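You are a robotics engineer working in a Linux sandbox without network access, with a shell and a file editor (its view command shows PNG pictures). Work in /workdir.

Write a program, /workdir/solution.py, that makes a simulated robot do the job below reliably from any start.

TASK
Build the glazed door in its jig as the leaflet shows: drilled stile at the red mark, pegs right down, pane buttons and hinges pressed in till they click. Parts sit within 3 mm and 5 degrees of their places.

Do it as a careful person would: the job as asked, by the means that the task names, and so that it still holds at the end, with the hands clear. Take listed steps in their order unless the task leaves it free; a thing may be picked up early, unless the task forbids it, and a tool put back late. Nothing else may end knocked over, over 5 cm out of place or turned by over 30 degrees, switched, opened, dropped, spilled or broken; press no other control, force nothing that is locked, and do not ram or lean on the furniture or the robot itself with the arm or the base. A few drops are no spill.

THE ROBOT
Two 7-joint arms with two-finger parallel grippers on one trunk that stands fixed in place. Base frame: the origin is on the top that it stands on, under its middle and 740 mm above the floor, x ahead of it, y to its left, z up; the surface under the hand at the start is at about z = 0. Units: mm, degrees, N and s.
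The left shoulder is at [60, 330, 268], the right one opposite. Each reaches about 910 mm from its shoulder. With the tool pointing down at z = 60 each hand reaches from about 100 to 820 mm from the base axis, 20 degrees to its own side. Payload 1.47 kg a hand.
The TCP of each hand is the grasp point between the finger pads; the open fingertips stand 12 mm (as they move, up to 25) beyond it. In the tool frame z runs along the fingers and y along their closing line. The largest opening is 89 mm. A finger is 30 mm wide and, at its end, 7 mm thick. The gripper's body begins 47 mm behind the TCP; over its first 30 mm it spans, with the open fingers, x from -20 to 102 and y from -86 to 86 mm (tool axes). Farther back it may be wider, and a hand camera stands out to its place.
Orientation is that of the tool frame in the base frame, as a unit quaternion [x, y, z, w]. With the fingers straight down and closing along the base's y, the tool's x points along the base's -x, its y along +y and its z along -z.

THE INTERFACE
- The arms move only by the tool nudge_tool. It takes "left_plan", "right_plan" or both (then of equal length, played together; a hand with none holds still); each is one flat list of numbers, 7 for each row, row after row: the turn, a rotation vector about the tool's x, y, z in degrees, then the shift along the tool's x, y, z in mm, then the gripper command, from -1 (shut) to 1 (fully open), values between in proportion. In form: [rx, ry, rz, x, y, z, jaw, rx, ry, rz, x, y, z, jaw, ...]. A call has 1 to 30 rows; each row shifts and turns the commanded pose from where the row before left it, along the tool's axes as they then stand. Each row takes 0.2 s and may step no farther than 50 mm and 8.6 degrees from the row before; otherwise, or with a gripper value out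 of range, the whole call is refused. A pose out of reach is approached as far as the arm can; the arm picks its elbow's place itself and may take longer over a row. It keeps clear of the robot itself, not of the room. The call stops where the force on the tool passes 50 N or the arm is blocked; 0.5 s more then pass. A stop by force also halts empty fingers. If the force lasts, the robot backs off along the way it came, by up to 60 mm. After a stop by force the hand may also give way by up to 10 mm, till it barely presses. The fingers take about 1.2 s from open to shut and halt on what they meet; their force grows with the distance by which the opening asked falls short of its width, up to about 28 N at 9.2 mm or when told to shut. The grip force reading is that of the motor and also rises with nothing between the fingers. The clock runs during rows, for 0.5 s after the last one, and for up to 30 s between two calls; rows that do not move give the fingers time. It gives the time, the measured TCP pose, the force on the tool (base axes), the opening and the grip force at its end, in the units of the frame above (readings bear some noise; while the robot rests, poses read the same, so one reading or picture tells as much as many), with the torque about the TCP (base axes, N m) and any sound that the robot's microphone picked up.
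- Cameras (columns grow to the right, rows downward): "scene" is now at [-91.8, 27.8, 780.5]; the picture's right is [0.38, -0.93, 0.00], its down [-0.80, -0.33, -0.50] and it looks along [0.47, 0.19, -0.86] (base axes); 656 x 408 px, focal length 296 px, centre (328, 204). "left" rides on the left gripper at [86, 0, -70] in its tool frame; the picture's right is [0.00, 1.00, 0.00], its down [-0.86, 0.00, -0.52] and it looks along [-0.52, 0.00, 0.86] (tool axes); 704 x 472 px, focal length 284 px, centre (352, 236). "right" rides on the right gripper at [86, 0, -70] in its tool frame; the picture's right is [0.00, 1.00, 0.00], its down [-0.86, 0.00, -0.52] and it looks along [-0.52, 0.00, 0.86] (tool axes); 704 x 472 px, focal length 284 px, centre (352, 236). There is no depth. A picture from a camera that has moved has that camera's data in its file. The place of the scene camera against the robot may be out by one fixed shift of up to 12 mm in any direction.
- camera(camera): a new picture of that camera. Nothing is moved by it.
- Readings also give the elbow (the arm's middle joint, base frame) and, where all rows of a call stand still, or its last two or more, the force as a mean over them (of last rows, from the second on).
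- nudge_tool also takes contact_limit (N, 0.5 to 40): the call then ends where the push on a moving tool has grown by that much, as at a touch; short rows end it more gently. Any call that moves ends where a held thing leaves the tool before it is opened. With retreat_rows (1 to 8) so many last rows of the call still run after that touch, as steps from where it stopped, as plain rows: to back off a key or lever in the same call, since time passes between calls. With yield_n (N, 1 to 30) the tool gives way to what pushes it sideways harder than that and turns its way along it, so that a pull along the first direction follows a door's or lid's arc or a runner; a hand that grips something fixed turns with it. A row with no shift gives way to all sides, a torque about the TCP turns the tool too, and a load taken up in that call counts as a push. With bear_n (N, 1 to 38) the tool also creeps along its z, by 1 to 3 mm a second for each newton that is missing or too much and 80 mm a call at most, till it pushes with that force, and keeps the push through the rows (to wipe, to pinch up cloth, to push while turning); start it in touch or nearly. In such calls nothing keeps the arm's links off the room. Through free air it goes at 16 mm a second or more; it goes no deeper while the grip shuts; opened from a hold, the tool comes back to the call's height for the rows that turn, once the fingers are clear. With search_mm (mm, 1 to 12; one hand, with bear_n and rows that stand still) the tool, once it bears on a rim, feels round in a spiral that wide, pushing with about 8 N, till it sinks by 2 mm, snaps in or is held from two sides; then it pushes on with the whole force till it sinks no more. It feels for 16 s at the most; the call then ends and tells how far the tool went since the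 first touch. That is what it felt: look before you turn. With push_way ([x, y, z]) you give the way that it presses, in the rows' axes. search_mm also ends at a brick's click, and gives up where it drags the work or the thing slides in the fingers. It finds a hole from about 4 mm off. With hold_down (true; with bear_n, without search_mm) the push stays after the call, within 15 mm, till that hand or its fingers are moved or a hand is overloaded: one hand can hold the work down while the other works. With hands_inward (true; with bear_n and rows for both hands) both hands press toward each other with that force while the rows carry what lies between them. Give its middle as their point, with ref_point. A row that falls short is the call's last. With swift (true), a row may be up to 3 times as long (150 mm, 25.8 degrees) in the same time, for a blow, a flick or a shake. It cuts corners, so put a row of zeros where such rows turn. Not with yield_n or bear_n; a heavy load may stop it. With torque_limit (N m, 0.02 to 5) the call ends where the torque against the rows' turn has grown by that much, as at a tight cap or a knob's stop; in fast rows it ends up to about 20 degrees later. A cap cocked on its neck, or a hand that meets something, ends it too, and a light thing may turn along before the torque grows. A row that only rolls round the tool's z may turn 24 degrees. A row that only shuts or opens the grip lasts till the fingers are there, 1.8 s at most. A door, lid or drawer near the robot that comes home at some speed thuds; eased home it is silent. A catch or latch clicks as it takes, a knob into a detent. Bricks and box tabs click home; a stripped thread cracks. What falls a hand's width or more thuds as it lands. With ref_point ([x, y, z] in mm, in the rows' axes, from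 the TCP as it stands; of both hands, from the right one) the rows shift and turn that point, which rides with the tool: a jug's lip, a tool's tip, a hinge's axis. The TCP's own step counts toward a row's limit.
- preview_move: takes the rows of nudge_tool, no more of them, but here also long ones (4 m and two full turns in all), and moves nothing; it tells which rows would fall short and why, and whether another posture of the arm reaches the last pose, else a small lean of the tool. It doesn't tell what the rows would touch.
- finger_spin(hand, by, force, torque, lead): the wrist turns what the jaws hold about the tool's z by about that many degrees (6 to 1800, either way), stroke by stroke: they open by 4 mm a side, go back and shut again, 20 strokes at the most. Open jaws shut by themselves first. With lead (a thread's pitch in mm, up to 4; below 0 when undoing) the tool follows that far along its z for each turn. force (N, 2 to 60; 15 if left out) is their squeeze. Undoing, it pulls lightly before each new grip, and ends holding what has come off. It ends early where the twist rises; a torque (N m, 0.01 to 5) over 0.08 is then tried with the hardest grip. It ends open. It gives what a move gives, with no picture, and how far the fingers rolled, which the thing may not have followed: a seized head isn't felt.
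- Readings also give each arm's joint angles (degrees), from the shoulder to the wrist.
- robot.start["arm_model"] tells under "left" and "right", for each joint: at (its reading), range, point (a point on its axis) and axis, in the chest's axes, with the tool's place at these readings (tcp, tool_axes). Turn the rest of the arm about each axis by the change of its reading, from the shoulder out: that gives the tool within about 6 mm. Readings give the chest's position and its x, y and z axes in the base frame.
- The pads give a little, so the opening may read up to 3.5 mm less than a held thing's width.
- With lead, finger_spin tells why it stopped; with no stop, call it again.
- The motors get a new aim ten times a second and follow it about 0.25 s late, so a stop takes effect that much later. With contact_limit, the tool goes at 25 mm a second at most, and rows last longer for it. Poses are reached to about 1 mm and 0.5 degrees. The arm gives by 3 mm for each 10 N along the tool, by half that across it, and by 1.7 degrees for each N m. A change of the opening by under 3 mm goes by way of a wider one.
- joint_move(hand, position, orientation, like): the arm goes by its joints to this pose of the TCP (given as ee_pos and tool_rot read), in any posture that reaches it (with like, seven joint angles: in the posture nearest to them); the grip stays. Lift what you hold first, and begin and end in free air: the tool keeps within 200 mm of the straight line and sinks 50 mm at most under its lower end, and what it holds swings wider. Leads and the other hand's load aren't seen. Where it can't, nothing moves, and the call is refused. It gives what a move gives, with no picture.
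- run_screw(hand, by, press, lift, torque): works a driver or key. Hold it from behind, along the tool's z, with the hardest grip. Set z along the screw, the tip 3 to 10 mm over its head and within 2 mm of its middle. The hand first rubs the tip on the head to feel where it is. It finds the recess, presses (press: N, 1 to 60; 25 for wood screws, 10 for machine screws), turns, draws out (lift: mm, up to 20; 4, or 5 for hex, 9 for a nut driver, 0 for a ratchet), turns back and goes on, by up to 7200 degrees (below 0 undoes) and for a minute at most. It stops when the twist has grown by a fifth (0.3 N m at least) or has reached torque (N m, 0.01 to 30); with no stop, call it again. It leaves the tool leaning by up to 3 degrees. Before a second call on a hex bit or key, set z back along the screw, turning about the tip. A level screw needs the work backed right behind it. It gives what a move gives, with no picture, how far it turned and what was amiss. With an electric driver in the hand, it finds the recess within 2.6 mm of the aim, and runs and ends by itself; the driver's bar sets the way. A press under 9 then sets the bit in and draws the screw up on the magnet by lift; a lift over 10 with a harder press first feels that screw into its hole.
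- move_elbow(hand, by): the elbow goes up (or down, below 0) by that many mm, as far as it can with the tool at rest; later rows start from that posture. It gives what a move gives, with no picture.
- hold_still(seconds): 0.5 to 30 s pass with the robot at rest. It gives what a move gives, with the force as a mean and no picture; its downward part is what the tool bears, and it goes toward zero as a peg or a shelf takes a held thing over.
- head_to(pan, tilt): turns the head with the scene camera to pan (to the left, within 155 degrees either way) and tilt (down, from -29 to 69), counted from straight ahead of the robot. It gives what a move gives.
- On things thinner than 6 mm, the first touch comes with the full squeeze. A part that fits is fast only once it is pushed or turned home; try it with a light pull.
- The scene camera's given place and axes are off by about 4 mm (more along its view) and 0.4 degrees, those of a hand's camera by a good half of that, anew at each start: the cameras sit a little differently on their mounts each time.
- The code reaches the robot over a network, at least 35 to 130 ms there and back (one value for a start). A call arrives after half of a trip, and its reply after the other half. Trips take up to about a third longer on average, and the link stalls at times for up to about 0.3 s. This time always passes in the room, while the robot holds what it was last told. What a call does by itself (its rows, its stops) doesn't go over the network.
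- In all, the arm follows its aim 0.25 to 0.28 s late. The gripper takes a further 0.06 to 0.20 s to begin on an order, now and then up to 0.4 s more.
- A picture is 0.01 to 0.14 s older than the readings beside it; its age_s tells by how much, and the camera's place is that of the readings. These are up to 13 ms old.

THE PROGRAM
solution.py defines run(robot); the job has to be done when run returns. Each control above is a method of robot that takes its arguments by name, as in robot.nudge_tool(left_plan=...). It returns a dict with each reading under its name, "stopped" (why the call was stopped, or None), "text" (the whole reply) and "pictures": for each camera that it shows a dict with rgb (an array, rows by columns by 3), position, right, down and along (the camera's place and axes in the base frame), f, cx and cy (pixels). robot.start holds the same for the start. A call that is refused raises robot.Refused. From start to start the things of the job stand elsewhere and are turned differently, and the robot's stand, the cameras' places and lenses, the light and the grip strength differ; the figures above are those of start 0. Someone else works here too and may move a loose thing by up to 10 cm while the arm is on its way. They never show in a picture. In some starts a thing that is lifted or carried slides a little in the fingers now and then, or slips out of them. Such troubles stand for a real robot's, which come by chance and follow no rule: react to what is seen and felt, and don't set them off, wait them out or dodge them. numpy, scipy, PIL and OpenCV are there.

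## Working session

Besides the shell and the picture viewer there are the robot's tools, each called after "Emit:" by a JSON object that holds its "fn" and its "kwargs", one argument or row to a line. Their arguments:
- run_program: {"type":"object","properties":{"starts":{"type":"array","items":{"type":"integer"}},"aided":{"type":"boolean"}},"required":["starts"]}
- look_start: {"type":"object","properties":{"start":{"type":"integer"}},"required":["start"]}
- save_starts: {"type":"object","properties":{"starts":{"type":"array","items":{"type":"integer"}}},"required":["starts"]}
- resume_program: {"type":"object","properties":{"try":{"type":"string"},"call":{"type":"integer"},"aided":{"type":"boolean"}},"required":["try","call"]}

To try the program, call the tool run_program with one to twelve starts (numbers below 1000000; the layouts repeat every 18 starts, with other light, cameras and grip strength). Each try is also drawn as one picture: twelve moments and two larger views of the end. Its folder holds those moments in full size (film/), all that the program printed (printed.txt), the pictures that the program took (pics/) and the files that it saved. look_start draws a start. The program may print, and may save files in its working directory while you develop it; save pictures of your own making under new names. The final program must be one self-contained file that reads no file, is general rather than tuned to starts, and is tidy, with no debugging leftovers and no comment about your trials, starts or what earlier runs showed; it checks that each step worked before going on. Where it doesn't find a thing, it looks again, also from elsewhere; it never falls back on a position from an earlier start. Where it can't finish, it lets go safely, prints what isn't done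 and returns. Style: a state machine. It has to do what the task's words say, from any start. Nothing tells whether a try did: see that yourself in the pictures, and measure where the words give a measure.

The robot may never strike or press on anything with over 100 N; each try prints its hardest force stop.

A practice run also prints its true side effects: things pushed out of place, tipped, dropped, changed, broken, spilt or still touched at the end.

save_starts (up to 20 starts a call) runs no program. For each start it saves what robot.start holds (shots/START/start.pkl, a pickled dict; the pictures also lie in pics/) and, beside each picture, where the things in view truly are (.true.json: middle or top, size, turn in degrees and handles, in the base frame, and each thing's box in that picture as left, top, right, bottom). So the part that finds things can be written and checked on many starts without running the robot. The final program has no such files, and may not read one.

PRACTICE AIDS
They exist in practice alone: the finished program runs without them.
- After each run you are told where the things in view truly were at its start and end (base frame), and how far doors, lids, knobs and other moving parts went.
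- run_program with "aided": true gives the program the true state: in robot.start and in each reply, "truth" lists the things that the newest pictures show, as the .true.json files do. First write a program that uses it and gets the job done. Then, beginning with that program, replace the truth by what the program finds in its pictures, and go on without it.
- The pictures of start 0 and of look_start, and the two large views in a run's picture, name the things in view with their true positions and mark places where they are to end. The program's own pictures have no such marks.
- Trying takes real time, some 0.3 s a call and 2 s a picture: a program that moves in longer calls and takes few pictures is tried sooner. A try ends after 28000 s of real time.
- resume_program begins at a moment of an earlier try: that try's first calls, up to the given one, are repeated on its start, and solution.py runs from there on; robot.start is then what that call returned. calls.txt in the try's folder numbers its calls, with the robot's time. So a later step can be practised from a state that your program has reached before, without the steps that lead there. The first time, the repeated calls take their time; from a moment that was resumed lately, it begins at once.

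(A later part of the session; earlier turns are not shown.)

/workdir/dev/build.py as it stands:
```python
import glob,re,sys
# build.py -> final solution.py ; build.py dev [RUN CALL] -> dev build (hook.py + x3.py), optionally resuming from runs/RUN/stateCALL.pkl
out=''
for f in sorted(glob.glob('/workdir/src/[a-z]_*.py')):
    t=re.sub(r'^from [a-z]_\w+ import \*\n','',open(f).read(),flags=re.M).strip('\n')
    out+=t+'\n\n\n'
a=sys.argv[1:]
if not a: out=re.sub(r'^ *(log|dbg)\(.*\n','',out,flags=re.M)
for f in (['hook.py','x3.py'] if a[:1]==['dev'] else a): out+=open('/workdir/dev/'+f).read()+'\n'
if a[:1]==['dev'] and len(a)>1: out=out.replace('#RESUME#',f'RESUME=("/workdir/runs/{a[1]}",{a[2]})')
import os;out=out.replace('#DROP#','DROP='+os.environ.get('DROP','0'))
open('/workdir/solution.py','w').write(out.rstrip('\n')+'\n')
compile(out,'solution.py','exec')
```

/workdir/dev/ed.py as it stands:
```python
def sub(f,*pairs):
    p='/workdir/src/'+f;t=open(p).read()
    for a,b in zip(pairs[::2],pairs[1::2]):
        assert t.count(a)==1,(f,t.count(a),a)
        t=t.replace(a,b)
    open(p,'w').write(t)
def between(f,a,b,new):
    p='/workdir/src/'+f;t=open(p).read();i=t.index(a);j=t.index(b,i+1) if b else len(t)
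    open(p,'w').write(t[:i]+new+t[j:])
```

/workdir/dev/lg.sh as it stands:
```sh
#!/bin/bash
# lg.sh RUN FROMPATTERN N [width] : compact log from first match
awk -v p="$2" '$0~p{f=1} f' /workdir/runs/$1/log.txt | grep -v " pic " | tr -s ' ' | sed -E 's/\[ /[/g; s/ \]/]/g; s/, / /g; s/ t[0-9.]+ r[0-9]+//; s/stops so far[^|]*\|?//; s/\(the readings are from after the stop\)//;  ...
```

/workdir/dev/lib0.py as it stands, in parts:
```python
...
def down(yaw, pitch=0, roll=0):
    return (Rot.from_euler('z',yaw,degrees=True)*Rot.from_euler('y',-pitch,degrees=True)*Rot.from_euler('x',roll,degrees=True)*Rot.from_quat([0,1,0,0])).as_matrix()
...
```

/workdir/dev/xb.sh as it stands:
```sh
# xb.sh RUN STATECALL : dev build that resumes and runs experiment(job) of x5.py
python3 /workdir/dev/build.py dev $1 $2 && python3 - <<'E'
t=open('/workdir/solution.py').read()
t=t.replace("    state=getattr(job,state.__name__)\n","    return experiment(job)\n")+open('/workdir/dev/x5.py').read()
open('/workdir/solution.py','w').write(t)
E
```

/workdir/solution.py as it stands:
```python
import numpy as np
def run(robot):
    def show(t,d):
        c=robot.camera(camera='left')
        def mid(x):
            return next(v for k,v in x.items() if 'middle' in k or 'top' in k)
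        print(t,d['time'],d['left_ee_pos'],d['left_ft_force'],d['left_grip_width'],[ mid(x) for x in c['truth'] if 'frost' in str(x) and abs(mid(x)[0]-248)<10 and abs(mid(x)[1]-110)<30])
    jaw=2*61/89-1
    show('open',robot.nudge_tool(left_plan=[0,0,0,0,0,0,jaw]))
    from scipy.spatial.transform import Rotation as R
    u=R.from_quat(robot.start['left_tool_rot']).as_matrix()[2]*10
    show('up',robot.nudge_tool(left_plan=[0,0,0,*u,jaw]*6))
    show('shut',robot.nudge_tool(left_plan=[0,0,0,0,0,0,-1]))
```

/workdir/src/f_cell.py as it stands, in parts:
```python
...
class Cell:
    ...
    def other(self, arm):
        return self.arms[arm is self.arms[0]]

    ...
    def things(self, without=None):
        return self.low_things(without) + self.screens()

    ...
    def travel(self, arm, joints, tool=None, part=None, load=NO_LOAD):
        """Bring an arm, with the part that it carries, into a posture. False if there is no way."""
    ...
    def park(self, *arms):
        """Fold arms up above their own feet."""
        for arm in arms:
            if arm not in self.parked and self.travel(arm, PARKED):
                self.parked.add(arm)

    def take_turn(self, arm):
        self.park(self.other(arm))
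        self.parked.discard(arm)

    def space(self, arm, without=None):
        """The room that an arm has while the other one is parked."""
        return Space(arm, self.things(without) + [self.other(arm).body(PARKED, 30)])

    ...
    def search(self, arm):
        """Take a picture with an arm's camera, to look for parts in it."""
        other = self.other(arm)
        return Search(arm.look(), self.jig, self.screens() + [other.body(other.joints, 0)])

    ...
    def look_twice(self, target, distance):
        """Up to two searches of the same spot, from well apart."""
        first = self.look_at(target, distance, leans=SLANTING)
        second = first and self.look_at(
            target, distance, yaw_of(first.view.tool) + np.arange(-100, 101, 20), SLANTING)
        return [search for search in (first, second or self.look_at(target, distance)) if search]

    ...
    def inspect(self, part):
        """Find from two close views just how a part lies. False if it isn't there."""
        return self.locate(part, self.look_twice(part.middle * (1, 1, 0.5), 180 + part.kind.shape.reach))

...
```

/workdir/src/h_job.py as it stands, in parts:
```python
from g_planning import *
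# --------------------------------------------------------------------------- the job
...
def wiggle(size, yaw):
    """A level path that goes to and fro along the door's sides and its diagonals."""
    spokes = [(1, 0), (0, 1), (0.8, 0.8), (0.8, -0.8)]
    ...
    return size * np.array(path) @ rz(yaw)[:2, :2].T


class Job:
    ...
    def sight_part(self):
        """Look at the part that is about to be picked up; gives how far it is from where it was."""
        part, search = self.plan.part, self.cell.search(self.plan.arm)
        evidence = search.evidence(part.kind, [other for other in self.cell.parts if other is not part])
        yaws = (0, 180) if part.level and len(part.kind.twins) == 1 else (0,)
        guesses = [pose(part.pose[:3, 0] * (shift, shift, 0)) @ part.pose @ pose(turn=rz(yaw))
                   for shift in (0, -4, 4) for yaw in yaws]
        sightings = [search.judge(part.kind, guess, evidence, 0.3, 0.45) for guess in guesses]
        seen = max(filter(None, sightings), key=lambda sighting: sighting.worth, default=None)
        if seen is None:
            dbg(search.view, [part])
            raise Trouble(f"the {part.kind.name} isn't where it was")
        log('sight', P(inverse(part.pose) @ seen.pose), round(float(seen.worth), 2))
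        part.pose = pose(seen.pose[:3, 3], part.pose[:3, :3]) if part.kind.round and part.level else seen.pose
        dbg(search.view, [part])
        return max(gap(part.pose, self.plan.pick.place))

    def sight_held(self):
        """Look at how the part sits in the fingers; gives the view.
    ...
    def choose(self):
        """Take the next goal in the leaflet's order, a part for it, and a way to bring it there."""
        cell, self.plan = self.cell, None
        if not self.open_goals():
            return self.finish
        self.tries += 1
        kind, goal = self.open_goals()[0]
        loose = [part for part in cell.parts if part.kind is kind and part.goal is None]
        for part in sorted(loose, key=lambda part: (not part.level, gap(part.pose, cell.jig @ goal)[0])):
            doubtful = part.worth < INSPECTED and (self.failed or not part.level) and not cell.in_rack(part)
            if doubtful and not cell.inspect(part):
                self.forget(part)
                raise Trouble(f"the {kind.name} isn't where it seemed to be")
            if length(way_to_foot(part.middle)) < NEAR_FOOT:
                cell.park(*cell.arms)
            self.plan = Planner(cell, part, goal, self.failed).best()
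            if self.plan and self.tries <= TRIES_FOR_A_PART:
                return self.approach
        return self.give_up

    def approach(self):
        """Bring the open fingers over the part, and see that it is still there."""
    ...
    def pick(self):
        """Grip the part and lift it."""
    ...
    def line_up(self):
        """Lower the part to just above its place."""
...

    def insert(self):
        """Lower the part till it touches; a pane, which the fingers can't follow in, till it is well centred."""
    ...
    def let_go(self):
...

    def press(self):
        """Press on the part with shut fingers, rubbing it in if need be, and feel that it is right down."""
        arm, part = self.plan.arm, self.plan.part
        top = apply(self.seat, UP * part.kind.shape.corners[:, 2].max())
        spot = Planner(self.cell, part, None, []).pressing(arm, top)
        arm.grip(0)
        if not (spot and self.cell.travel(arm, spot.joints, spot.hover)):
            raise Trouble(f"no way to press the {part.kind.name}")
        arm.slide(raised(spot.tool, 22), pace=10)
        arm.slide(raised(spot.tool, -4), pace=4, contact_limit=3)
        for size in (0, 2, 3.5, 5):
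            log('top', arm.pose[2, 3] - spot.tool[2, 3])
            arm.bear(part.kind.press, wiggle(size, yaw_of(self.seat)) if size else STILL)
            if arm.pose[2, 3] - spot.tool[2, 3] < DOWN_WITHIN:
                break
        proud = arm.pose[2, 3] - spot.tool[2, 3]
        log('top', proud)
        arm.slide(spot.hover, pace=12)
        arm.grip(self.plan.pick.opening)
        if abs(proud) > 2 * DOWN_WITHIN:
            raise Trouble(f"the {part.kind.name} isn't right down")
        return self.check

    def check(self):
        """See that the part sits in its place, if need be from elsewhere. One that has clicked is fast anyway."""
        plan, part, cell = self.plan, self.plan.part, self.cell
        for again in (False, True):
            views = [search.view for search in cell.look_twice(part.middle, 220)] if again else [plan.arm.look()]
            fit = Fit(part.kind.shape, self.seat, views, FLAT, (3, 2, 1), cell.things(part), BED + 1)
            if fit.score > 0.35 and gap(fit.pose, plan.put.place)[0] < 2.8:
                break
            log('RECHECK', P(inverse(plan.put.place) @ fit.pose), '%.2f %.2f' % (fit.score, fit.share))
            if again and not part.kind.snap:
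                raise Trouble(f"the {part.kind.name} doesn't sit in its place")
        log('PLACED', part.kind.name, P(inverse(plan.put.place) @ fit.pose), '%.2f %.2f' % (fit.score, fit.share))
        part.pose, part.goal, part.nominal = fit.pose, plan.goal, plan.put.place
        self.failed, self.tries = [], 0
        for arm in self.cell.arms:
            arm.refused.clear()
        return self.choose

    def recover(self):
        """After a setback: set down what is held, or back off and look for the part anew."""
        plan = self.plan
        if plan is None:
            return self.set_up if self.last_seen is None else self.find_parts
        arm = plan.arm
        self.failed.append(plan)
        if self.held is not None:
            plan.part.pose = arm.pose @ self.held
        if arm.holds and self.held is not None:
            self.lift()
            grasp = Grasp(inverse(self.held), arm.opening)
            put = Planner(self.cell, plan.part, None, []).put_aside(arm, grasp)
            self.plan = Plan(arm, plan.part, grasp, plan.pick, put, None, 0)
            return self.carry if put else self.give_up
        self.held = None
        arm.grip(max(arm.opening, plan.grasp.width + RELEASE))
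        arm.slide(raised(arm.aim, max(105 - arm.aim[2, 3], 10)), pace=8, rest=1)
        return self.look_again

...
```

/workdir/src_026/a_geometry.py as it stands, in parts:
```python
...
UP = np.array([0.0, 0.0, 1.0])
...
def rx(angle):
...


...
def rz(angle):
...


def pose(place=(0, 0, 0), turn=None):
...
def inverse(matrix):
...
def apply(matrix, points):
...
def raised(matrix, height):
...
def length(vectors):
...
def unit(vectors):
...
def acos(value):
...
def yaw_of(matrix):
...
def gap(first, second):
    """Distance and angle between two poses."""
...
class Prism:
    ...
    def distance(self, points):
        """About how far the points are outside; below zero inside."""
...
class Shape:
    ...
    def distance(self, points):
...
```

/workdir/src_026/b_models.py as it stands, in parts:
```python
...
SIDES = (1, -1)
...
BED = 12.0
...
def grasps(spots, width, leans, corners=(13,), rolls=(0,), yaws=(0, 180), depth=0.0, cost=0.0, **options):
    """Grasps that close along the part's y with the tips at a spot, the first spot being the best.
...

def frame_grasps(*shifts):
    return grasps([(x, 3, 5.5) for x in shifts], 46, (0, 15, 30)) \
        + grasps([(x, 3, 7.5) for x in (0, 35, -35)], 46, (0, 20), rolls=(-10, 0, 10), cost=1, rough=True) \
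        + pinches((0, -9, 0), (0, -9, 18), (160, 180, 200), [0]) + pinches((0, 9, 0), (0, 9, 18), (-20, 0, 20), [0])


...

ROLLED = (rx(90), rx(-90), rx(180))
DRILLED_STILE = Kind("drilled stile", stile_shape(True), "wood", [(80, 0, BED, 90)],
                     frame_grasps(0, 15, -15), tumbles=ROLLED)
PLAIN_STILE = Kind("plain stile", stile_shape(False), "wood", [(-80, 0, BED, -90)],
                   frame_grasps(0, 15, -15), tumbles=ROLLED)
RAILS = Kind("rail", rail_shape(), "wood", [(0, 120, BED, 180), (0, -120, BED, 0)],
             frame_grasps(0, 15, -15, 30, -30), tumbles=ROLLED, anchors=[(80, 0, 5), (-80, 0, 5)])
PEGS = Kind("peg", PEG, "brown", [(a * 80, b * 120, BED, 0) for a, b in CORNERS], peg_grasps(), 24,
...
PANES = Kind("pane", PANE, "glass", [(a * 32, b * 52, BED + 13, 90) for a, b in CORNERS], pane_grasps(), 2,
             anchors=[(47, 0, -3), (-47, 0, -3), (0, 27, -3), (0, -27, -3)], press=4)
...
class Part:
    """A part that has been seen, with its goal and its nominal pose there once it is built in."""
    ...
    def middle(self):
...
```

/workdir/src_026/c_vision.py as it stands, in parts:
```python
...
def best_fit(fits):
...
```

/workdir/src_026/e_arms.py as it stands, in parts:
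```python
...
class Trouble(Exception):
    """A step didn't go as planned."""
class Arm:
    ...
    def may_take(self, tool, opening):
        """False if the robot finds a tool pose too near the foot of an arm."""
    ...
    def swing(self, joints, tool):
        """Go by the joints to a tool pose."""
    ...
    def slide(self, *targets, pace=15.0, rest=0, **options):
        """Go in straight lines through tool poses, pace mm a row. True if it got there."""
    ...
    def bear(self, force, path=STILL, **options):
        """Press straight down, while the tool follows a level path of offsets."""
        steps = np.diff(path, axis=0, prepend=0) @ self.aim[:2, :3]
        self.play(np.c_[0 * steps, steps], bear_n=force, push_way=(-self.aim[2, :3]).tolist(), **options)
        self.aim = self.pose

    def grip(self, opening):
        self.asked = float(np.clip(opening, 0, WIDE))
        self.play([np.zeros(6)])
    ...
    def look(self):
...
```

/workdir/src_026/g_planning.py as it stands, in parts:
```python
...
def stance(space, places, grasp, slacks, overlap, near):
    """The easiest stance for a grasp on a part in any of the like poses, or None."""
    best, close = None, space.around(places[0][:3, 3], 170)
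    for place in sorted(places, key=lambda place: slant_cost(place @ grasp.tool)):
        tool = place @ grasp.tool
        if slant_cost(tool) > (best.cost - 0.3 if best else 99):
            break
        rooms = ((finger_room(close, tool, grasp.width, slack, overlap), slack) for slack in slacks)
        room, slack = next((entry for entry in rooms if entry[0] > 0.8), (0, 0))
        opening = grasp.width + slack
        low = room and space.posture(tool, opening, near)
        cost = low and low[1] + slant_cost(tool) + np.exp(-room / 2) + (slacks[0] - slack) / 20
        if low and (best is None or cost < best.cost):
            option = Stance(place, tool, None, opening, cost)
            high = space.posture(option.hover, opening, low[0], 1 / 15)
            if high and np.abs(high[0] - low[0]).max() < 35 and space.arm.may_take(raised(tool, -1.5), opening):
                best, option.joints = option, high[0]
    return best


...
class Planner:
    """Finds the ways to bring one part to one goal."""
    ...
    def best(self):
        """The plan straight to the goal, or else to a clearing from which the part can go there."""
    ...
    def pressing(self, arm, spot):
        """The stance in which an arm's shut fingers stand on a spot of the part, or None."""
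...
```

```bash
cd /workdir && cat dev/ed.py | head -20; cat > /tmp/e.py <<'E'
import sys; sys.path.insert(0,'/workdir/dev')
from ed import *
sub('e_arms','''        """Press straight down, while the tool follows a level path of offsets."""
''','''        """Press straight down, while the tool follows a level path of offsets.

        That leaves the commanded pose unknown, so it is then set to the measured one.
        """
''','''push_way=(-self.aim[2, :3]).tolist(), **options)
        self.aim = self.pose
''','''push_way=(-self.aim[2, :3]).tolist(), **options)
        self.aim = pressed = self.pose
        self.swing(self.joints, pressed)
        self.pose = pressed
''')
sub('g_planning','''            if high and np.abs(high[0] - low[0]).max() < 35 and space.arm.may_take(raised(tool, -1.5), opening):
''','''            if high and np.abs(high[0] - low[0]).max() < 35 and all(
                    space.arm.may_take(end, opening) for end in (raised(tool, -1.5), option.hover)):
''')
sub('h_job','''        for part in sorted(loose, key=lambda part: (not part.level, gap(part.pose, cell.jig @ goal)[0])):
''','''        room = apply(raised(cell.jig @ goal, 5), kind.shape.points)
        in_the_way = [part for part in loose if kind.shape.distance(apply(inverse(part.pose), room)).min() < 3]
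        for part in sorted(in_the_way or loose, key=lambda part: (not part.level, gap(part.pose, cell.jig @ goal)[0])):
''')
between('h_job','    def press(self):','    def recover(self):','''    def press(self):
        """Press on the part with shut fingers, rubbing it in if need be, and feel that it is right down."""
        arm, part = self.plan.arm, self.plan.part
        astray = (part.pose - self.seat)[:3, 3] * (1, 1, 0)
        top = apply(self.seat, UP * part.kind.shape.corners[:, 2].max()) + astray + 15 * unit(astray)
        spot = Planner(self.cell, part, None, []).pressing(arm, top)
        arm.grip(0)
        if not (spot and self.cell.travel(arm, spot.joints, spot.hover)):
            raise Trouble(f"no way to press the {part.kind.name}")
        arm.slide(raised(spot.tool, 22), pace=10)
        arm.slide(raised(spot.tool, -4), pace=4, contact_limit=3)
        homeward = np.linspace(0, -astray - unit(astray), 12)[:, :2] if astray.any() else STILL
        for path in (homeward, wiggle(2, yaw_of(self.seat)), wiggle(3.5, yaw_of(self.seat))):
            log('top', arm.pose[2, 3] - spot.tool[2, 3])
            arm.bear(part.kind.press, path)
            if arm.pose[2, 3] - spot.tool[2, 3] < DOWN_WITHIN:
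                break
        proud = arm.pose[2, 3] - spot.tool[2, 3]
        log('top', proud)
        arm.slide(raised(arm.aim, 5), spot.hover, pace=12)
        arm.grip(self.plan.pick.opening)
        return self.check if abs(proud) < 1.5 * DOWN_WITHIN else self.find_lodged

    def find_lodged(self):
        """The part isn't right down. A pane that has lodged on the edge of its rebate can be drawn in."""
        part = self.plan.part
        self.misses += 1
        if part.kind is PANES and self.misses < TRIES_WITH_ONE_GRIP and self.cell.inspect(part):
            if gap(part.pose, self.seat)[0] < 15:
                self.cell.take_turn(self.plan.arm)
                return self.press
        raise Trouble(f"the {part.kind.name} isn't right down")

    def check(self):
        """See that the part sits in its place, if need be from elsewhere. One that has clicked is fast anyway."""
        plan, part, kind, cell = self.plan, self.plan.part, self.plan.part.kind, self.cell
        for again in (False, True):
            views = [search.view for search in cell.look_twice(part.middle, 220)] if again else [plan.arm.look()]
            fit, *proud = (Fit(kind.shape, raised(self.seat, height), views, FLAT, (3, 2, 1), cell.things(part), BED + 1)
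                           for height in (0, 3, 6))
            log('heights', *['%.2f' % other.score for other in (fit, *proud)])
            if fit.score > max(0.35, best_fit(proud).score) and gap(fit.pose, plan.put.place)[0] < 2.8:
                break
            log('RECHECK', P(inverse(plan.put.place) @ fit.pose), '%.2f %.2f' % (fit.score, fit.share))
            if again and not kind.snap:
                raise Trouble(f"the {kind.name} doesn't sit in its place")
        log('PLACED', part.kind.name, P(inverse(plan.put.place) @ fit.pose), '%.2f %.2f' % (fit.score, fit.share))
        part.pose, part.goal, part.nominal = fit.pose, plan.goal, plan.put.place
        self.failed, self.tries = [], 0
        for arm in cell.arms:
            arm.refused.clear()
        return self.choose

''')
E
python3 /tmp/e.py; sed -n '/^def unit/,/^$/p' src/a_geometry.py; sed -n '/^def stile_shape/,/^def long_bar_shape/p' src/b_models.py; cat dev/x5.py | head -20
```

```text
def sub(f,*pairs):
    p='/workdir/src/'+f;t=open(p).read()
    for a,b in zip(pairs[::2],pairs[1::2]):
        assert t.count(a)==1,(f,t.count(a),a)
        t=t.replace(a,b)
    open(p,'w').write(t)
def between(f,a,b,new):
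    p='/workdir/src/'+f;t=open(p).read();i=t.index(a);j=t.index(b,i+1) if b else len(t)
    open(p,'w').write(t[:i]+new+t[j:])
def unit(vectors):
    return vectors / np.maximum(length(vectors), 1e-9)[..., None]

def stile_shape(drilled):
    solids = [box(-139.9, 139.9, -20, 20, 0, 8.8), box(-99.5, 99.5, -20, 12, 0, 18),
              box(-99.5, 99.5, 0, 26, 0, 13)]
    marks = []
    for a in SIDES:
        solids.append(box(a * 4.3, a * 99.5, 0, 20, 0, 18))
        marks += loop(circle(4.25, a * 120), 8.8)
        if drilled:
            marks += loop(circle(13.3, a * 62, -4, 48), 18)
    return Shape(solids, marks)


def rail_shape():
    solids = [box(-99.7, 99.7, -20, 12, 9.2, 18), box(-59.6, 59.6, -20, 20, 0, 13),
              box(-53.6, 53.6, 0, 26, 0, 13)]
    marks = []
    for a in SIDES:
        solids.append(box(a * 4.3, a * 99.7, 0, 20, 9.2, 18))
        marks += loop(circle(4.25, a * 80), 18) + loop(circle(2.85, a * 32, 13), 18)
    return Shape(solids, marks)


def long_bar_shape():
def experiment(job):
    c=job.cell;L,R=c.arms;robot=c.robot;R.asked=2.6;rng=np.random.default_rng(0);out=[]
    sp=Space(R,c.things()+[L.body(L.joints,25)])
    while len(out)<260:
        a=R.joints.copy();b=a+rng.normal(size=7)*(15,15,15,20,40,30,40)*rng.uniform(.3,1.3)
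        if not((b>R.limits[0]+8)&(b<R.limits[1]-8)).all() or abs(b[2])>60: continue
        T=R.forward(b)[0][0]
        if not(170<T[2,3]<400 and 300<T[0,3]<560 and -400<T[1,3]<100 and acos(-T[2,2])<60) or not sp.passable(a,b,NO_LOAD,np.array([8,8,5])): continue
        try: R.swing(b,T);out.append((1,a,b,R.joints.copy(),R.opening))
        except robot.Refused: out.append((0,a,b,a,R.opening))
    _pk.dump(out,open('jm.pkl','wb'))Traceback (most recent call last):
  File "/tmp/e.py", line 3, in <module>
    sub('e_arms','''        """Press straight down, while the tool follows a level path of offsets."""
    ~~~^^^^^^^^^^^^^^^^^^^^^^^^^^^^^^^^^^^^^^^^^^^^^^^^^^^^^^^^^^^^^^^^^^^^^^^^^^^^^^^^^^^^^^^^^^^^^^^
    ''','''        """Press straight down, while the tool follows a level path of offsets.
    ^^^^^^^^^^^^^^^^^^^^^^^^^^^^^^^^^^^^^^^^^^^^^^^^^^^^^^^^^^^^^^^^^^^^^^^^^^^^^^^^^^^^^^
    ...<8 lines>...
            self.pose = pressed
            ^^^^^^^^^^^^^^^^^^^
    ''')
    ^^^^
  File "/workdir/dev/ed.py", line 2, in sub
    p='/workdir/src/'+f;t=open(p).read()
                          ~~~~^^^
FileNotFoundError: [Errno 2] No such file or directory: '/workdir/src/e_arms'
```

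```bash
cd /workdir && sed -i "s/sub('\([a-z_]*\)',/sub('\1.py',/; s/between('h_job'/between('h_job.py'/" /tmp/e.py && python3 - <<'E'
t=open('/tmp/e.py').read()
t=t.replace('''        self.aim = pressed = self.pose
        self.swing(self.joints, pressed)
        self.pose = pressed
''','''        self.aim = self.pose
        self.swing(self.joints, self.pose)
''').replace("max(0.35, best_fit(proud).score)","max(0.35, best_fit(proud).score - 0.08)")
open('/tmp/e.py','w').write(t)
E
python3 /tmp/e.py && cat > dev/x5.py <<'E'
def experiment(job):
    c=job.cell
    for kind,spot,w in ((RAILS,(50,3,6),46),(RAILS,(80,0,8),40),(PLAIN_STILE,(70,3,6),46),(PLAIN_STILE,(90,3,6),46),(PLAIN_STILE,(122,0,2.5),40)):
      for lean in (0,50):
        part=max([p for p in c.parts if p.kind is kind],key=lambda p:p.middle[0])
        kind.grasps=grasps([spot,(-spot[0],*spot[1:])],w,(lean,),rough=True)
        job.plan=Planner(c,part,None,[]).between(part.pose,part.pose,None)
        log('XP',kind.name,spot,lean,job.plan and job.plan.arm.side)
        if not job.plan: continue
        try:
            job.approach();job.pick();job.sight_held()
            a=job.plan.arm;here=a.aim
            a.slide(pose((0,40,0))@here,here,pace=20,rest=4);job.sight_held()
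            job.line_up();job.insert();job.let_go()
        except Trouble as t:
            log('TROUBLE',t);a=job.plan.arm
            a.slide(raised(a.aim,-a.aim[2,3]),pace=4,contact_limit=3);a.grip(60);a.slide(raised(a.aim,60))
        c.inspect(part)
E
sh dev/xb.sh 029_start72 38
```

```text
(no output)
```

Emit:
{"fn": "resume_program", "kwargs": {
  "try": "029_start72",
  "call": 38
}}

```text
start 72: the program ran to its end; ended at 417 s after 186 calls; force stops 0; side effects: none; picture: runs/034_start72/film.png
truly, at the start (base frame, mm): drilled hinge stile middle [296.0, 327.0, 9.0], turned -177.0 degrees; plain stile middle [363.0, 404.0, 9.0], turned 0.0 degrees; door rail middle [133.0, 468.0, 9.0], turned -180.0 degrees; door rail middle [222.0, 564.0, 9.0], turned 7.0 degrees; long glazing bar middle [505.0, -135.0, 9.0], turned -178.0 degrees; short glazing bar middle [593.0, -226.0, 9.0], turned 7.0 degrees; corner peg middle [490.0, 257.0, 21.0], turned -90.0 degrees; frosted pane middle [244.0, -144.0, 16.0], turned -94.0 degrees; corner peg middle [490.0, 215.0, 21.0], turned -90.0 degrees; frosted pane middle [241.0, -271.0, 16.0], turned -90.0 degrees; corner peg middle [490.0, 173.0, 21.0], turned -90.0 degrees; frosted pane middle [323.0, -132.0, 16.0], turned -92.0 degrees; corner peg middle [490.0, 131.0, 21.0], turned -90.0 degrees; frosted pane middle [317.0, -264.0, 16.0], turned -87.0 degrees; pane button middle [490.0, 89.0, 17.0], turned -90.0 degrees; pane button middle [467.0, 48.0, 10.0], turned 4.0 degrees
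truly, at the end (base frame, mm): drilled hinge stile middle [296.0, 327.0, 9.0], turned -177.0 degrees; plain stile middle [453.0, 451.0, 9.0], turned 0.0 degrees; door rail middle [133.0, 468.0, 9.0], turned -180.0 degrees; door rail middle [223.0, 565.0, 9.0], turned 7.0 degrees; long glazing bar middle [505.0, -135.0, 9.0], turned -178.0 degrees; short glazing bar middle [593.0, -226.0, 9.0], turned 7.0 degrees; corner peg middle [490.0, 257.0, 21.0], turned -90.0 degrees; frosted pane middle [244.0, -144.0, 16.0], turned -94.0 degrees; corner peg middle [490.0, 215.0, 21.0], turned -90.0 degrees; frosted pane middle [241.0, -271.0, 16.0], turned -90.0 degrees; corner peg middle [490.0, 173.0, 21.0], turned -90.0 degrees; frosted pane middle [323.0, -132.0, 16.0], turned -92.0 degrees; corner peg middle [490.0, 131.0, 21.0], turned -90.0 degrees; frosted pane middle [317.0, -264.0, 16.0], turned -87.0 degrees; pane button middle [490.0, 89.0, 17.0], turned -90.0 degrees; pane button middle [467.0, 48.0, 10.0], turned 4.0 degrees
```

```bash
cd /workdir && grep -E "^XP|^held|^TROUBLE|^SLID|^INSP" runs/034_start72/log.txt | tr -s ' ' | cut -c1-110 | awk '/^XP/{n=0} /^held/{n++; if(n>2) next} {print}'
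```

```text
XP rail (50, 3, 6) 0 left
held [-0.6 0.1 -0.7] r[ 0. -0.4 0.2] 0.73 0.73
held [-0.6 0.1 -0.7] r[ 0. -0.4 0.2] 0.73 0.73
INSPECT rail [222. 564. 9.] 3.00 -> ([223.5, 564.0, 9.0], 'tilt 0 0.79 1.29')
XP rail (50, 3, 6) 50 left
held [-0. 0. -0.1] r[-0.1 -0.2 0.1] 0.68 0.68
held [-0. 0. -0.1] r[-0.1 -0.2 0.1] 0.67 0.67
INSPECT rail [223. 564. 9.] 3.00 -> ([223.9, 564.0, 9.2], 'tilt 0 0.77 1.27')
XP rail (80, 0, 8) 0 left
held [-0.4 0.1 -0.9] r[-0. -0.2 -0.2] 0.72 0.72
held [-0.4 0.1 -0.9] r[-0. -0.2 -0.2] 0.73 0.73
INSPECT rail [224. 564. 9.] 3.00 -> ([224.1, 564.5, 9.1], 'tilt 0 0.79 1.28')
XP rail (80, 0, 8) 50 left
held [1.6 0.2 0. ] r[-0. -0.2 0.1] 0.62 0.62
held [1.5 0.2 0. ] r[-0. -0.1 0.1] 0.61 0.62
INSPECT rail [224. 565. 9.] 3.00 -> ([223.6, 564.6, 8.9], 'tilt 0 0.78 1.28')
XP plain stile (70, 3, 6) 0 left
TROUBLE the plain stile isn't where it was
TROUBLE the plain stile isn't where it was
INSPECT plain stile [363. 404. 9.] 2.38 -> ([449.4, 449.9, 9.5], 'tilt 0 0.83 1.31')
XP plain stile (70, 3, 6) 50 left
held [ 0.3 0.1 -1.3] r[-0. 0. 0.1] 0.73 0.73
held [ 0.1 0.1 -1.1] r[0. 0.1 0.1] 0.74 0.73
INSPECT plain stile [449. 450. 9.] 3.00 -> ([450.1, 450.0, 8.3], 'tilt 0 0.84 1.32')
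XP plain stile (90, 3, 6) 0 left
held [ 0.7 0.1 -0.7] r[ 0. 0. -0.1] 0.71 0.71
held [ 0.7 0.1 -0.6] r[-0. 0. -0.1] 0.70 0.70
INSPECT plain stile [450. 450. 9.] 3.00 -> ([451.1, 450.5, 9.0], 'tilt 0 0.81 1.29')
XP plain stile (90, 3, 6) 50 left
held [-0.7 0.1 -0.6] r[ 0.2 0.2 -0.3] 0.74 0.73
held [-0.7 0.1 -0.6] r[ 0.2 0.1 -0.3] 0.74 0.74
INSPECT plain stile [451. 450. 9.] 3.00 -> ([451.6, 451.1, 9.0], 'tilt 0 0.84 1.32')
XP plain stile (122, 0, 2.5) 0 left
held [0.4 0.1 0.2] r[-0. 0.1 -0.2] 0.76 0.76
held [0.4 0.1 0.3] r[-0. 0. -0.2] 0.76 0.77
INSPECT plain stile [452. 451. 9.] 3.00 -> ([452.9, 451.0, 9.0], 'tilt 0 0.81 1.30')
XP plain stile (122, 0, 2.5) 50 None
```

```bash
cd /workdir && cat > /tmp/e.py <<'E'
import sys; sys.path.insert(0,'/workdir/dev')
from ed import *
sub('b_models.py','''def frame_grasps(*shifts):
    return grasps([(x, 3, 5.5) for x in shifts], 46, (0, 15, 30)) \\
        + grasps([(x, 3, 7.5) for x in (0, 35, -35)], 46, (0, 20), rolls=(-10, 0, 10), cost=1, rough=True) \\
''','''def frame_grasps(shifts, far, lap):
    return grasps([(x, 3, 5.5) for x in shifts], 46, (0, 15, 30)) \\
        + grasps([(x, 3, 7.5) for x in (0, 35, -35)], 46, (0, 20), rolls=(-10, 0, 10), cost=1, rough=True) \\
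        + [grasp for side in SIDES for (x, y, z), width in (((far, 3, 6), 46), (lap, 40))
           for grasp in grasps([(side * x, y, z)], width, (0, 25, 50), cost=2, rough=True)] \\
''','''"wood", [(80, 0, BED, 90)],
                     frame_grasps(0, 15, -15), tumbles=ROLLED)''','''"wood", [(80, 0, BED, 90)], STILE_GRASPS, tumbles=ROLLED)''',
'''"wood", [(-80, 0, BED, -90)],
                   frame_grasps(0, 15, -15), tumbles=ROLLED)''','''"wood", [(-80, 0, BED, -90)], STILE_GRASPS, tumbles=ROLLED)''',
'''             frame_grasps(0, 15, -15, 30, -30), tumbles=ROLLED, anchors''','''             frame_grasps((0, 15, -15, 30, -30), 48, (85, 0, 8)), tumbles=ROLLED, anchors''',
'''ROLLED = (rx(90), rx(-90), rx(180))
''','''ROLLED = (rx(90), rx(-90), rx(180))
STILE_GRASPS = frame_grasps((0, 15, -15), 80, (122, 0, 2.7))
''')
E
python3 /tmp/e.py; ls runs/029_start80/state*.pkl | sort -V | head -6 | xargs -n1 basename | tr '\n' ' '; cat > dev/x5.py <<'E'
def experiment(job):
    c=job.cell;rng=np.random.default_rng(1);n=0
    base=list(c.parts)
    fixed=[(46,426,176),(141,384,-9),(60,405,0),(100,410,30),(110,400,-45)]
    while n<30:
        kind=RAILS if n%4 or fixed else PLAIN_STILE
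        if fixed: x,y,a=fixed.pop(0)
        else:
            x,y,a=(rng.uniform(130,300),rng.uniform(380,520),rng.normal()*25+180*rng.integers(2)) if kind is RAILS else (rng.uniform(250,330),rng.uniform(260,400),rng.normal()*5+180*rng.integers(2))
            x,y,_=np.array([x,y,0])+rz(rng.uniform(0,360))@(rng.uniform(60,100),0,0)
        place=pose((x,y,9),rz(a))@pose(-kind.shape.middle)
        d=length((apply(place,kind.shape.points)-(60,330,0))[:,:2]).min()
        if not 40<d<85: continue
        n+=1
        old=next(p for p in base if p.kind is kind);part=Part(kind,place,3.0)
        c.parts=[p for p in base if p is not old]+[part];c.park(*c.arms);failed=[];res=''
        for arm in c.arms: arm.refused.clear()
        for k in range(4):
            n0=_NC[0];t0=_tm.process_time();plan=Planner(c,part,old.goal,failed).best()
            if not plan: res+=' NONE';break
            arm=plan.arm;c.take_turn(arm);arm.grip(plan.pick.opening)
            res+=f' {arm.side[0]} x{plan.grasp.tool[0,3]:.0f} l{acos(-plan.grasp.tool[2,2]):.0f} c{plan.cost:.1f} pv{_NC[0]-n0} {_tm.process_time()-t0:.0f}s'
            if c.travel(arm,plan.pick.joints,plan.pick.hover):
                ok=arm.slide(plan.pick.tool,pace=10,rest=2);arm.slide(plan.pick.hover)
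                if ok: res+=' OK';break
                res+=' SHORT'
            else: res+=' NOWAY'
            failed.append(plan);c.park(*c.arms)
        log('XP',kind.name[:5],round(x),round(y),round(a),'d%.0f'%d,res)
E
```

```text
state32.pkl state50.pkl state72.pkl state90.pkl state109.pkl state134.pkl 
```

```bash
cd /workdir && sh dev/lg.sh 029_start78 "approach.*hinge" 2000 160 | grep -E "STATE approach|TROUBLE|INSPECT|REFUSED|^sight|SURVEY|PLACED" | head -22; sed -n '/def judge/,/def find/p' src/d_finding.py; sed -n '/def colour/,/def judge/p' src/d_finding.py | head -30
```

```text
STATE approach 513 hinge left [9. -0. 62.] lean 20 cost 2.3 
sight [0.5 0.1 0.] r[0. 0. 0.3] 1.58
TROUBLE the hinge isn't where it was
INSPECT hinge [670. 417. 30.] 3.00 -> ([670.2 417.2 30.2] 'tilt 1 0.51 0.90')
STATE approach 526 hinge left [9. -0. 62.] lean 20 cost 3.1 
sight [0.1 -0. 0.] r[0. 0. 0.5] 1.59
TROUBLE the hinge isn't where it was
INSPECT hinge [670. 417. 30.] 3.00 -> ([670.0 417.2 30.6] 'tilt 1 0.50 0.90')
STATE approach 539 hinge left [9. -0. 62.] lean 20 cost 3.9 
sight [0.3 -0.2 0.] r[0. 0. 0.7] 1.58
TROUBLE the hinge isn't where it was
INSPECT hinge [670. 417. 30.] 3.00 -> ([670.1 417.0 30.1] 'tilt 1 0.50 0.89')
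STATE approach 552 hinge left [9. -0. 62.] lean 20 cost 4.7 
TROUBLE the hinge isn't where it was
INSPECT hinge [670. 417. 30.] 3.00 -> ([670.3 417.0 29.8] 'tilt 1 0.50 0.90')
STATE approach 563 hinge left [9. -0. 62.] lean 20 cost 5.5 
sight [0.8 -0.2 0.] r[0. 0. 0.4] 1.58
TROUBLE the hinge isn't where it was
INSPECT hinge [670. 417. 30.] 3.00 -> ([670.0 417.1 29.8] 'tilt 1 0.48 0.88')
STATE approach 576 hinge left [9. -0. 62.] lean 20 cost 6.3 
sight [0.4 0. 0.] r[0. 0. 0.5] 1.6
TROUBLE the hinge isn't where it was
    def judge(self, kind, guess, evidence, least=0.55, clear=1.0):
        """The part near a guess, with its worth: how well both edges and colour bear it out.

        At least so much of it has to be in view, and edges that score as clear suffice.
        A part in the rack counts for more; there, the pegs are of its colour and only edges tell.
        """
        screens = self.screens + [(JIG_BULK, self.jig)]
        scale = self.view.focal / length(guess[:3, 3] - self.view.eye)
        spreads = (4, 2, 1) if kind.shape.reach * scale > 28 else (2, 1)
        fit = Fit(kind.shape, guess, [self.view], FLAT, spreads, screens)
        if fit.share < least or fit.score < 0.3:
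            return None
        colour, at_best = self.colour(kind, fit.pose, evidence)
        if any(gap(fit.pose, self.jig @ home)[0] < 2.5 for home in kind.homes) and fit.pose[2, 2] > 0.99:
            colour = 1.3 if kind is PEGS else 1.3 * colour
        if fit.score < clear and colour < max(least, 0.72 * at_best):
            return None
        if fit.score < clear and kind in (DRILLED_STILE, PLAIN_STILE) and fit.pose[2, 2] > 0.9:
            rims = Fit(CUP_RIMS, fit.pose, [self.view], (1, 1, 0, 0, 0, 0.3), (2,), screens)
            if rims.share < 0.4 or (rims.score > 0.35) != (kind is DRILLED_STILE):
                return None
        return Part(kind, fit.pose, fit.score + colour + fit.share / 2, [self.view])

    def find(self, kinds, others, tumbled=(BUTTONS,)):
def colours_of(view):
    """Each pixel's redness, yellowness and brightness, as logarithms."""
    red, green, blue = np.moveaxis(np.log(cv2.GaussianBlur(view.rgb.astype(np.float32), (0, 0), 0.9) + 5), 2, 0)
    return np.dstack([red - green, green - blue, green])


def table_colour(view):
    colours = colours_of(view)
    red, yellow, bright = np.moveaxis(colours, 2, 0)
    return np.median(colours[(red > 0) & (red < 0.24) & (yellow > 0.26) & (bright > 4.3)], 0)


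def filled(size, clouds, place, project):
    """The hulls of clouds of points, in a picture whose pixels the function gives for points."""
    image = np.zeros(size, np.uint8)
    for points in clouds:
        corners = np.clip(project(apply(place, points)), -3000, 3000)
        cv2.fillConvexPoly(image, cv2.convexHull(np.round(corners * 16).astype(np.int32)), 1, shift=4)
    return image


def paint(size, shape, place, project):
    return filled(size, [solid.corners for solid in shape.solids], place, project)


def stencil(size, shape, place, project, blur=1):
    """Weights that ask for a colour within a silhouette and against it round about.

    A hinge mirrors the bench, so only its faces that look up count.
    """
```

```bash
cd /workdir && cat > /tmp/e.py <<'E'
import sys; sys.path.insert(0,'/workdir/dev')
from ed import *
sub('h_job.py','''        """Look at the part that is about to be picked up; gives how far it is from where it was."""
''','''        """Look at the part that is about to be picked up; gives how far it is from where it was.

        A part that was missed here before, and then found to lie just the same, only shows badly from here.
        """
''','''        if seen is None:
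            dbg(search.view, [part])
''','''        if seen is None and any(gap(part.pose, plan.pick.place)[0] < 2 for plan in self.failed):
            return 0.0
        if seen is None:
            dbg(search.view, [part])
''')
E
python3 /tmp/e.py; sh dev/xb.sh 029_start80 109; grep -A6 "STATE approach 526" runs/029_start78/log.txt | grep pic; grep -A9 "STATE approach 526" runs/029_start78/log.txt | tail -3|cut -c1-100; sed -n '/    def colour/,/    def judge/p' src/d_finding.py | head -12
```

```text
  #530 pic 140 left
  pic err 140 [ 0.26 -0.07 -0.08] [-0.23  0.14 -0.15]
  #531 t777.6 r1009 nudge l [662.4, 420.8, 86.1] F [0.3, 0.9, 0.3] w 31.9   
STATE pick 531
  #532 pic 141 left
    def colour(self, kind, place, evidence):
        """How well the colours bear out a part in a pose, and how well they could at best."""
        scale = self.view.focal / length(place[:3, 3] - self.view.eye)
        votes = evidence * stencil(self.size, kind.shape, place, self.view.project, round(0.6 + 1.2 * scale))
        return votes.sum(), np.abs(votes).sum()

    def near(self, part, evidence, terrain):
        """The likeliest poses of a part that may have tumbled from where it was last seen."""
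        kind, eye = part.kind, self.view.eye
        rated = sorted((match for spot, pixels in self.blobs(kind, evidence, 0.12)
                        if length((spot - part.middle)[:2]) < kind.shape.reach + 70
                        for match in self.guesses(kind, evidence, pixels, terrain, [np.eye(3)] + kind.tumbles)[:16]),
```

Emit:
{"fn": "resume_program", "kwargs": {
  "try": "029_start80",
  "call": 109
}}

```text
start 80: the program ran to its end; ended at 585 s after 1171 calls; force stops 0; side effects: none; picture: runs/035_start80/film.png
truly, at the start (base frame, mm): drilled hinge stile middle [307.0, 320.0, 9.0], turned -2.0 degrees; plain stile middle [270.0, 390.0, 9.0], turned 178.0 degrees; door rail middle [328.0, 463.0, 9.0], turned 2.0 degrees; door rail middle [331.0, 571.0, 9.0], turned 171.0 degrees; long glazing bar middle [456.0, -236.0, 9.0], turned -91.0 degrees; short glazing bar middle [540.0, -211.0, 9.0], turned -128.0 degrees; corner peg middle [490.0, 257.0, 21.0], turned -90.0 degrees; frosted pane middle [241.0, -139.0, 16.0], turned -90.0 degrees; corner peg middle [490.0, 215.0, 21.0], turned -90.0 degrees; frosted pane middle [240.0, -266.0, 16.0], turned -87.0 degrees; corner peg middle [490.0, 173.0, 21.0], turned -90.0 degrees; frosted pane middle [329.0, -139.0, 16.0], turned -90.0 degrees; corner peg middle [490.0, 131.0, 21.0], turned -90.0 degrees; frosted pane middle [329.0, -271.0, 16.0], turned -90.0 degrees; pane button middle [490.0, 89.0, 17.0], turned -90.0 degrees; pane button middle [490.0, 47.0, 17.0], turned -90.0 degrees
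truly, at the end (base frame, mm): drilled hinge stile middle [407.0, 110.0, 21.0], turned -90.0 degrees; plain stile middle [253.0, 110.0, 21.0], turned 90.0 degrees; door rail middle [330.0, 228.0, 21.0], turned 0.0 degrees; door rail middle [330.0, -7.0, 21.0], turned 180.0 degrees; long glazing bar middle [456.0, -236.0, 9.0], turned -91.0 degrees; short glazing bar middle [540.0, -211.0, 9.0], turned -128.0 degrees; frosted pane middle [241.0, -139.0, 16.0], turned -90.0 degrees; frosted pane middle [240.0, -266.0, 16.0], turned -87.0 degrees; frosted pane middle [329.0, -139.0, 16.0], turned -90.0 degrees; frosted pane middle [329.0, -271.0, 16.0], turned -90.0 degrees
```

```bash
cd /workdir && grep -E "^XP" runs/035_start80/log.txt | tr -s ' ' | cut -c1-150
```

```text
XP rail 46 426 176 d72 l x83 l25 c5.1 pv18 1s OK
XP rail 141 384 -9 d43 l x83 l25 c4.3 pv36 1s OK
XP rail 60 405 0 d52 NONE
XP rail 110 400 -45 d62 l x-85 l0 c5.8 pv18 1s OK
XP plain 220 379 -14 d62 l x-7 l15 c3.6 pv35 0s OK
XP rail 185 452 16 d80 l x-22 l15 c4.8 pv62 1s OK
XP rail 82 431 -31 d75 l x-31 l22 c5.3 pv42 2s OK
XP rail 196 437 202 d74 l x7 l15 c3.2 pv51 0s OK
XP plain 246 283 177 d50 r x71 l50 c6.0 pv8 1s OK
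XP rail 205 441 211 d81 l x7 l15 c2.9 pv51 0s OK
XP rail 185 310 47 d83 r x30 l0 c3.8 pv23 0s OK
XP rail 207 380 202 d55 l x7 l15 c3.7 pv45 0s OK
XP plain 232 244 181 d73 r x39 l22 c4.7 pv26 1s OK
XP rail 221 340 183 d62 r x-0 l0 c2.0 pv21 0s OK
XP rail 189 353 53 d72 l x0 l0 c6.1 pv25 0s OK
XP rail 107 469 25 d83 l x0 l0 c6.1 pv46 0s OK
XP plain 244 360 -4 d46 r x-0 l0 c2.5 pv43 0s OK
XP rail 86 419 172 d69 l x-83 l25 c5.5 pv17 1s OK
XP rail 76 442 46 d43 l x15 l0 c6.9 pv19 0s OK
XP rail 104 496 45 d79 l x-22 l15 c4.9 pv61 0s OK
XP plain 257 419 4 d81 l x-7 l15 c2.0 pv9 0s OK
XP rail 67 419 155 d61 l x83 l25 c5.0 pv18 1s OK
XP rail 194 420 183 d76 l x7 l15 c3.7 pv53 0s OK
XP rail 127 401 -1 d49 l x83 l25 c4.3 pv36 1s OK
XP plain 224 240 175 d62 r x39 l22 c4.7 pv31 1s OK
XP rail 178 457 20 d78 l x-22 l15 c4.8 pv63 1s OK
XP rail 169 430 194 d61 l x7 l15 c4.0 pv41 0s OK
XP rail 197 451 224 d83 l x-8 l15 c2.9 pv51 0s OK
XP plain 228 382 180 d44 l x7 l15 c3.6 pv35 0s OK
XP rail 192 368 174 d44 r x7 l15 c3.5 pv41 0s OK
```

```bash
cd /workdir && python3 dev/build.py dev 029_start81 454
```

```text
(no output)
```

Emit:
{"fn": "resume_program", "kwargs": {
  "try": "029_start81",
  "call": 454
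}}

```text
start 81: the program crashed; ended at 623 s after 1 calls; force stops 0; side effects: none; picture: runs/036_start81/film.png
truly, at the start (base frame, mm): drilled hinge stile middle [305.0, 270.0, 9.0], turned 0.0 degrees; plain stile middle [293.0, 339.0, 9.0], turned 2.0 degrees; door rail middle [326.0, 445.0, 9.0], turned 3.0 degrees; door rail middle [274.0, 616.0, 9.0], turned 138.0 degrees; long glazing bar middle [458.0, -287.0, 9.0], turned 122.0 degrees; short glazing bar middle [354.0, -278.0, 9.0], turned 91.0 degrees; corner peg middle [440.0, 207.0, 21.0], turned -90.0 degrees; frosted pane middle [187.0, -182.0, 16.0], turned -89.0 degrees; corner peg middle [440.0, 165.0, 21.0], turned -90.0 degrees; frosted pane middle [202.0, -316.0, 16.0], turned -88.0 degrees; corner peg middle [440.0, 123.0, 21.0], turned -90.0 degrees; frosted pane middle [266.0, -184.0, 16.0], turned -95.0 degrees; corner peg middle [440.0, 81.0, 21.0], turned -90.0 degrees; frosted pane middle [279.0, -321.0, 16.0], turned -90.0 degrees; pane button middle [440.0, 39.0, 17.0], turned -90.0 degrees; pane button middle [440.0, -3.0, 17.0], turned -90.0 degrees
truly, at the end (base frame, mm): drilled hinge stile middle [357.0, 60.0, 21.0], turned -90.0 degrees; plain stile middle [203.0, 60.0, 21.0], turned 90.0 degrees; door rail middle [280.0, 178.0, 21.0], turned 0.0 degrees; door rail middle [280.0, -57.0, 21.0], turned 180.0 degrees; long glazing bar middle [280.0, 60.0, 21.0], turned -90.0 degrees; short glazing bar middle [281.0, 60.0, 21.0], turned 180.0 degrees; corner peg middle [200.0, 180.0, 29.0], turned -102.0 degrees; frosted pane middle [313.0, 7.0, 27.0], turned -90.0 degrees; corner peg middle [360.0, 180.0, 29.0], turned -56.0 degrees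; frosted pane middle [202.0, -316.0, 16.0], turned -88.0 degrees; corner peg middle [200.0, -60.0, 29.0], turned -102.0 degrees; frosted pane middle [312.0, 112.0, 27.0], turned -90.0 degrees; corner peg middle [361.0, -60.0, 29.0], turned -102.0 degrees; frosted pane middle [279.0, -321.0, 16.0], turned -90.0 degrees; pane button middle [440.0, 39.0, 17.0], turned -90.0 degrees; pane button middle [440.0, -3.0, 17.0], turned -90.0 degrees
Traceback (most recent call last):
  File "solution.py", line 2113, in run
    raise SystemError(msg)
SystemError: FileNotFoundError(2, 'No such file or directory')[('run', 2110), ('_run', 2121)]
```

```bash
cd /workdir && grep -E "^STATE (approach|find_l)|^top|^heights|TROUBLE|INSPECT|RECHECK|REFUSED" runs/036_start81/log.txt | tr -s ' ' | cut -c1-100 | head -50
```

```text
(no output)
```

```bash
cd /workdir && ls runs/029_start81/state4*.pkl; s=$(ls runs/029_start81/state4[2-5]*.pkl | sort -V | tail -1 | sed 's/.*state//; s/.pkl//'); echo $s; python3 dev/build.py dev 029_start81 $s
```

```text
runs/029_start81/state489.pkl
ls: cannot access 'runs/029_start81/state4[2-5]*.pkl': No such file or directory
Traceback (most recent call last):
  File "/workdir/dev/build.py", line 10, in <module>
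    if a[:1]==['dev'] and len(a)>1: out=out.replace('#RESUME#',f'RESUME=("/workdir/runs/{a[1]}",{a[2]})')
                                                                                                 ~^^^
IndexError: list index out of range
```

```bash
cd /workdir && ls runs/029_start81/state*.pkl | sort -V | xargs -n1 basename | tr '\n' ' '; s=$(ls runs/029_start81/state3??.pkl | sort -V | tail -1 | sed 's/.*state//; s/.pkl//'); echo $s; python3 dev/build.py dev 029_start81 $s
```

```text
state38.pkl state56.pkl state67.pkl state99.pkl state120.pkl state140.pkl state165.pkl state190.pkl state249.pkl state275.pkl state294.pkl state313.pkl state340.pkl state398.pkl state489.pkl state513.pkl state537.pkl state560.pkl state583.pkl state611.pkl state634.pkl 398
```

Emit:
{"fn": "resume_program", "kwargs": {
  "try": "029_start81",
  "call": 398
}}

```text
start 81: the program ran to its end; ended at 968 s after 290 calls; force stops 0; side effects: none; picture: runs/037_start81/film.png
truly, at the start (base frame, mm): drilled hinge stile middle [305.0, 270.0, 9.0], turned 0.0 degrees; plain stile middle [293.0, 339.0, 9.0], turned 2.0 degrees; door rail middle [326.0, 445.0, 9.0], turned 3.0 degrees; door rail middle [274.0, 616.0, 9.0], turned 138.0 degrees; long glazing bar middle [458.0, -287.0, 9.0], turned 122.0 degrees; short glazing bar middle [354.0, -278.0, 9.0], turned 91.0 degrees; corner peg middle [440.0, 207.0, 21.0], turned -90.0 degrees; frosted pane middle [187.0, -182.0, 16.0], turned -89.0 degrees; corner peg middle [440.0, 165.0, 21.0], turned -90.0 degrees; frosted pane middle [202.0, -316.0, 16.0], turned -88.0 degrees; corner peg middle [440.0, 123.0, 21.0], turned -90.0 degrees; frosted pane middle [266.0, -184.0, 16.0], turned -95.0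 degrees; corner peg middle [440.0, 81.0, 21.0], turned -90.0 degrees; frosted pane middle [279.0, -321.0, 16.0], turned -90.0 degrees; pane button middle [440.0, 39.0, 17.0], turned -90.0 degrees; pane button middle [440.0, -3.0, 17.0], turned -90.0 degrees
truly, at the end (base frame, mm): drilled hinge stile middle [357.0, 60.0, 21.0], turned -90.0 degrees; plain stile middle [203.0, 60.0, 21.0], turned 90.0 degrees; door rail middle [280.0, 177.0, 21.0], turned 0.0 degrees; door rail middle [280.0, -57.0, 21.0], turned 180.0 degrees; long glazing bar middle [280.0, 60.0, 21.0], turned -90.0 degrees; short glazing bar middle [280.0, 60.0, 21.0], turned -180.0 degrees; corner peg middle [200.0, 180.0, 29.0], turned -101.0 degrees; frosted pane middle [312.0, 7.0, 27.0], turned -90.0 degrees; corner peg middle [360.0, 180.0, 29.0], turned -56.0 degrees; frosted pane middle [249.0, 111.0, 27.0], turned 90.0 degrees; corner peg middle [200.0, -60.0, 29.0], turned -101.0 degrees; frosted pane middle [312.0, 112.0, 27.0], turned -90.0 degrees; corner peg middle [360.0, -60.0, 29.0], turned -102.0 degrees; frosted pane middle [249.0, 8.0, 27.0], turned -90.0 degrees; pane button middle [312.0, 167.0, 33.0], turned -76.0 degrees; pane button middle [248.0, 167.0, 33.0], turned -76.0 degrees
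```

```bash
cd /workdir && grep -E "^STATE (approach|find_l)|^top|^heights|TROUBLE|INSPECT|RECHECK|REFUSED" runs/037_start81/log.txt | tr -s ' ' | cut -c1-80 | head -50
```

```text
STATE approach 476 pane left [25. 0. 27.] lean 28 cost 5.4 
top 0.1413601349978606
top 0.1413601349978606
heights 0.75 0.77 0.62
STATE approach 504 pane left [ 0. -0. 23.] lean 0 cost 1.5 
TROUBLE the left arm was stopped on its way: stopped in row 19 (left hand): the 
INSPECT pane [251. -23. 43.] 2.29 -> ([254.4, -41.2, 31.7], 'tilt 1 0.77 1.25')
STATE approach 520 pane right [-0. 0. 23.] lean 0 cost 1.9 
top -0.05863986500213514
top 0.04136013499785918
heights 0.77 0.66 0.65
STATE approach 546 pane button right [-0. 0. 36.] lean 0 cost 1.0 
heights 0.66 0.63 0.53
STATE approach 565 pane button right [-0. 0. 36.] lean 0 cost 0.8 
heights 0.66 0.62 0.51
STATE approach 582 pane button right [-0. 0. 36.] lean 0 cost 0.9 
heights 0.62 0.60 0.50
INSPECT pane button [ 404. -124. 10.] 2.07 -> ([403.3, -122.3, 10.3], 'tilt 116 
STATE approach 609 pane button right [-24. 0. 10.] lean 60 cost 5.7 stage
INSPECT pane button [ 473. -360. 10.] 3.00 -> ([473.7, -359.2, 9.6], 'tilt 37 0.
STATE approach 631 pane button right [ 6. 0. 43.] lean 15 cost 2.0 
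heights 0.60 0.56 0.37
STATE approach 649 hinge left [ 6. 0. 61.] lean 0 cost 1.7 
heights 0.52 0.56 0.37
STATE approach 667 hinge left [ 6. 0. 61.] lean 0 cost 0.6 
heights 0.49 0.44 0.38
```

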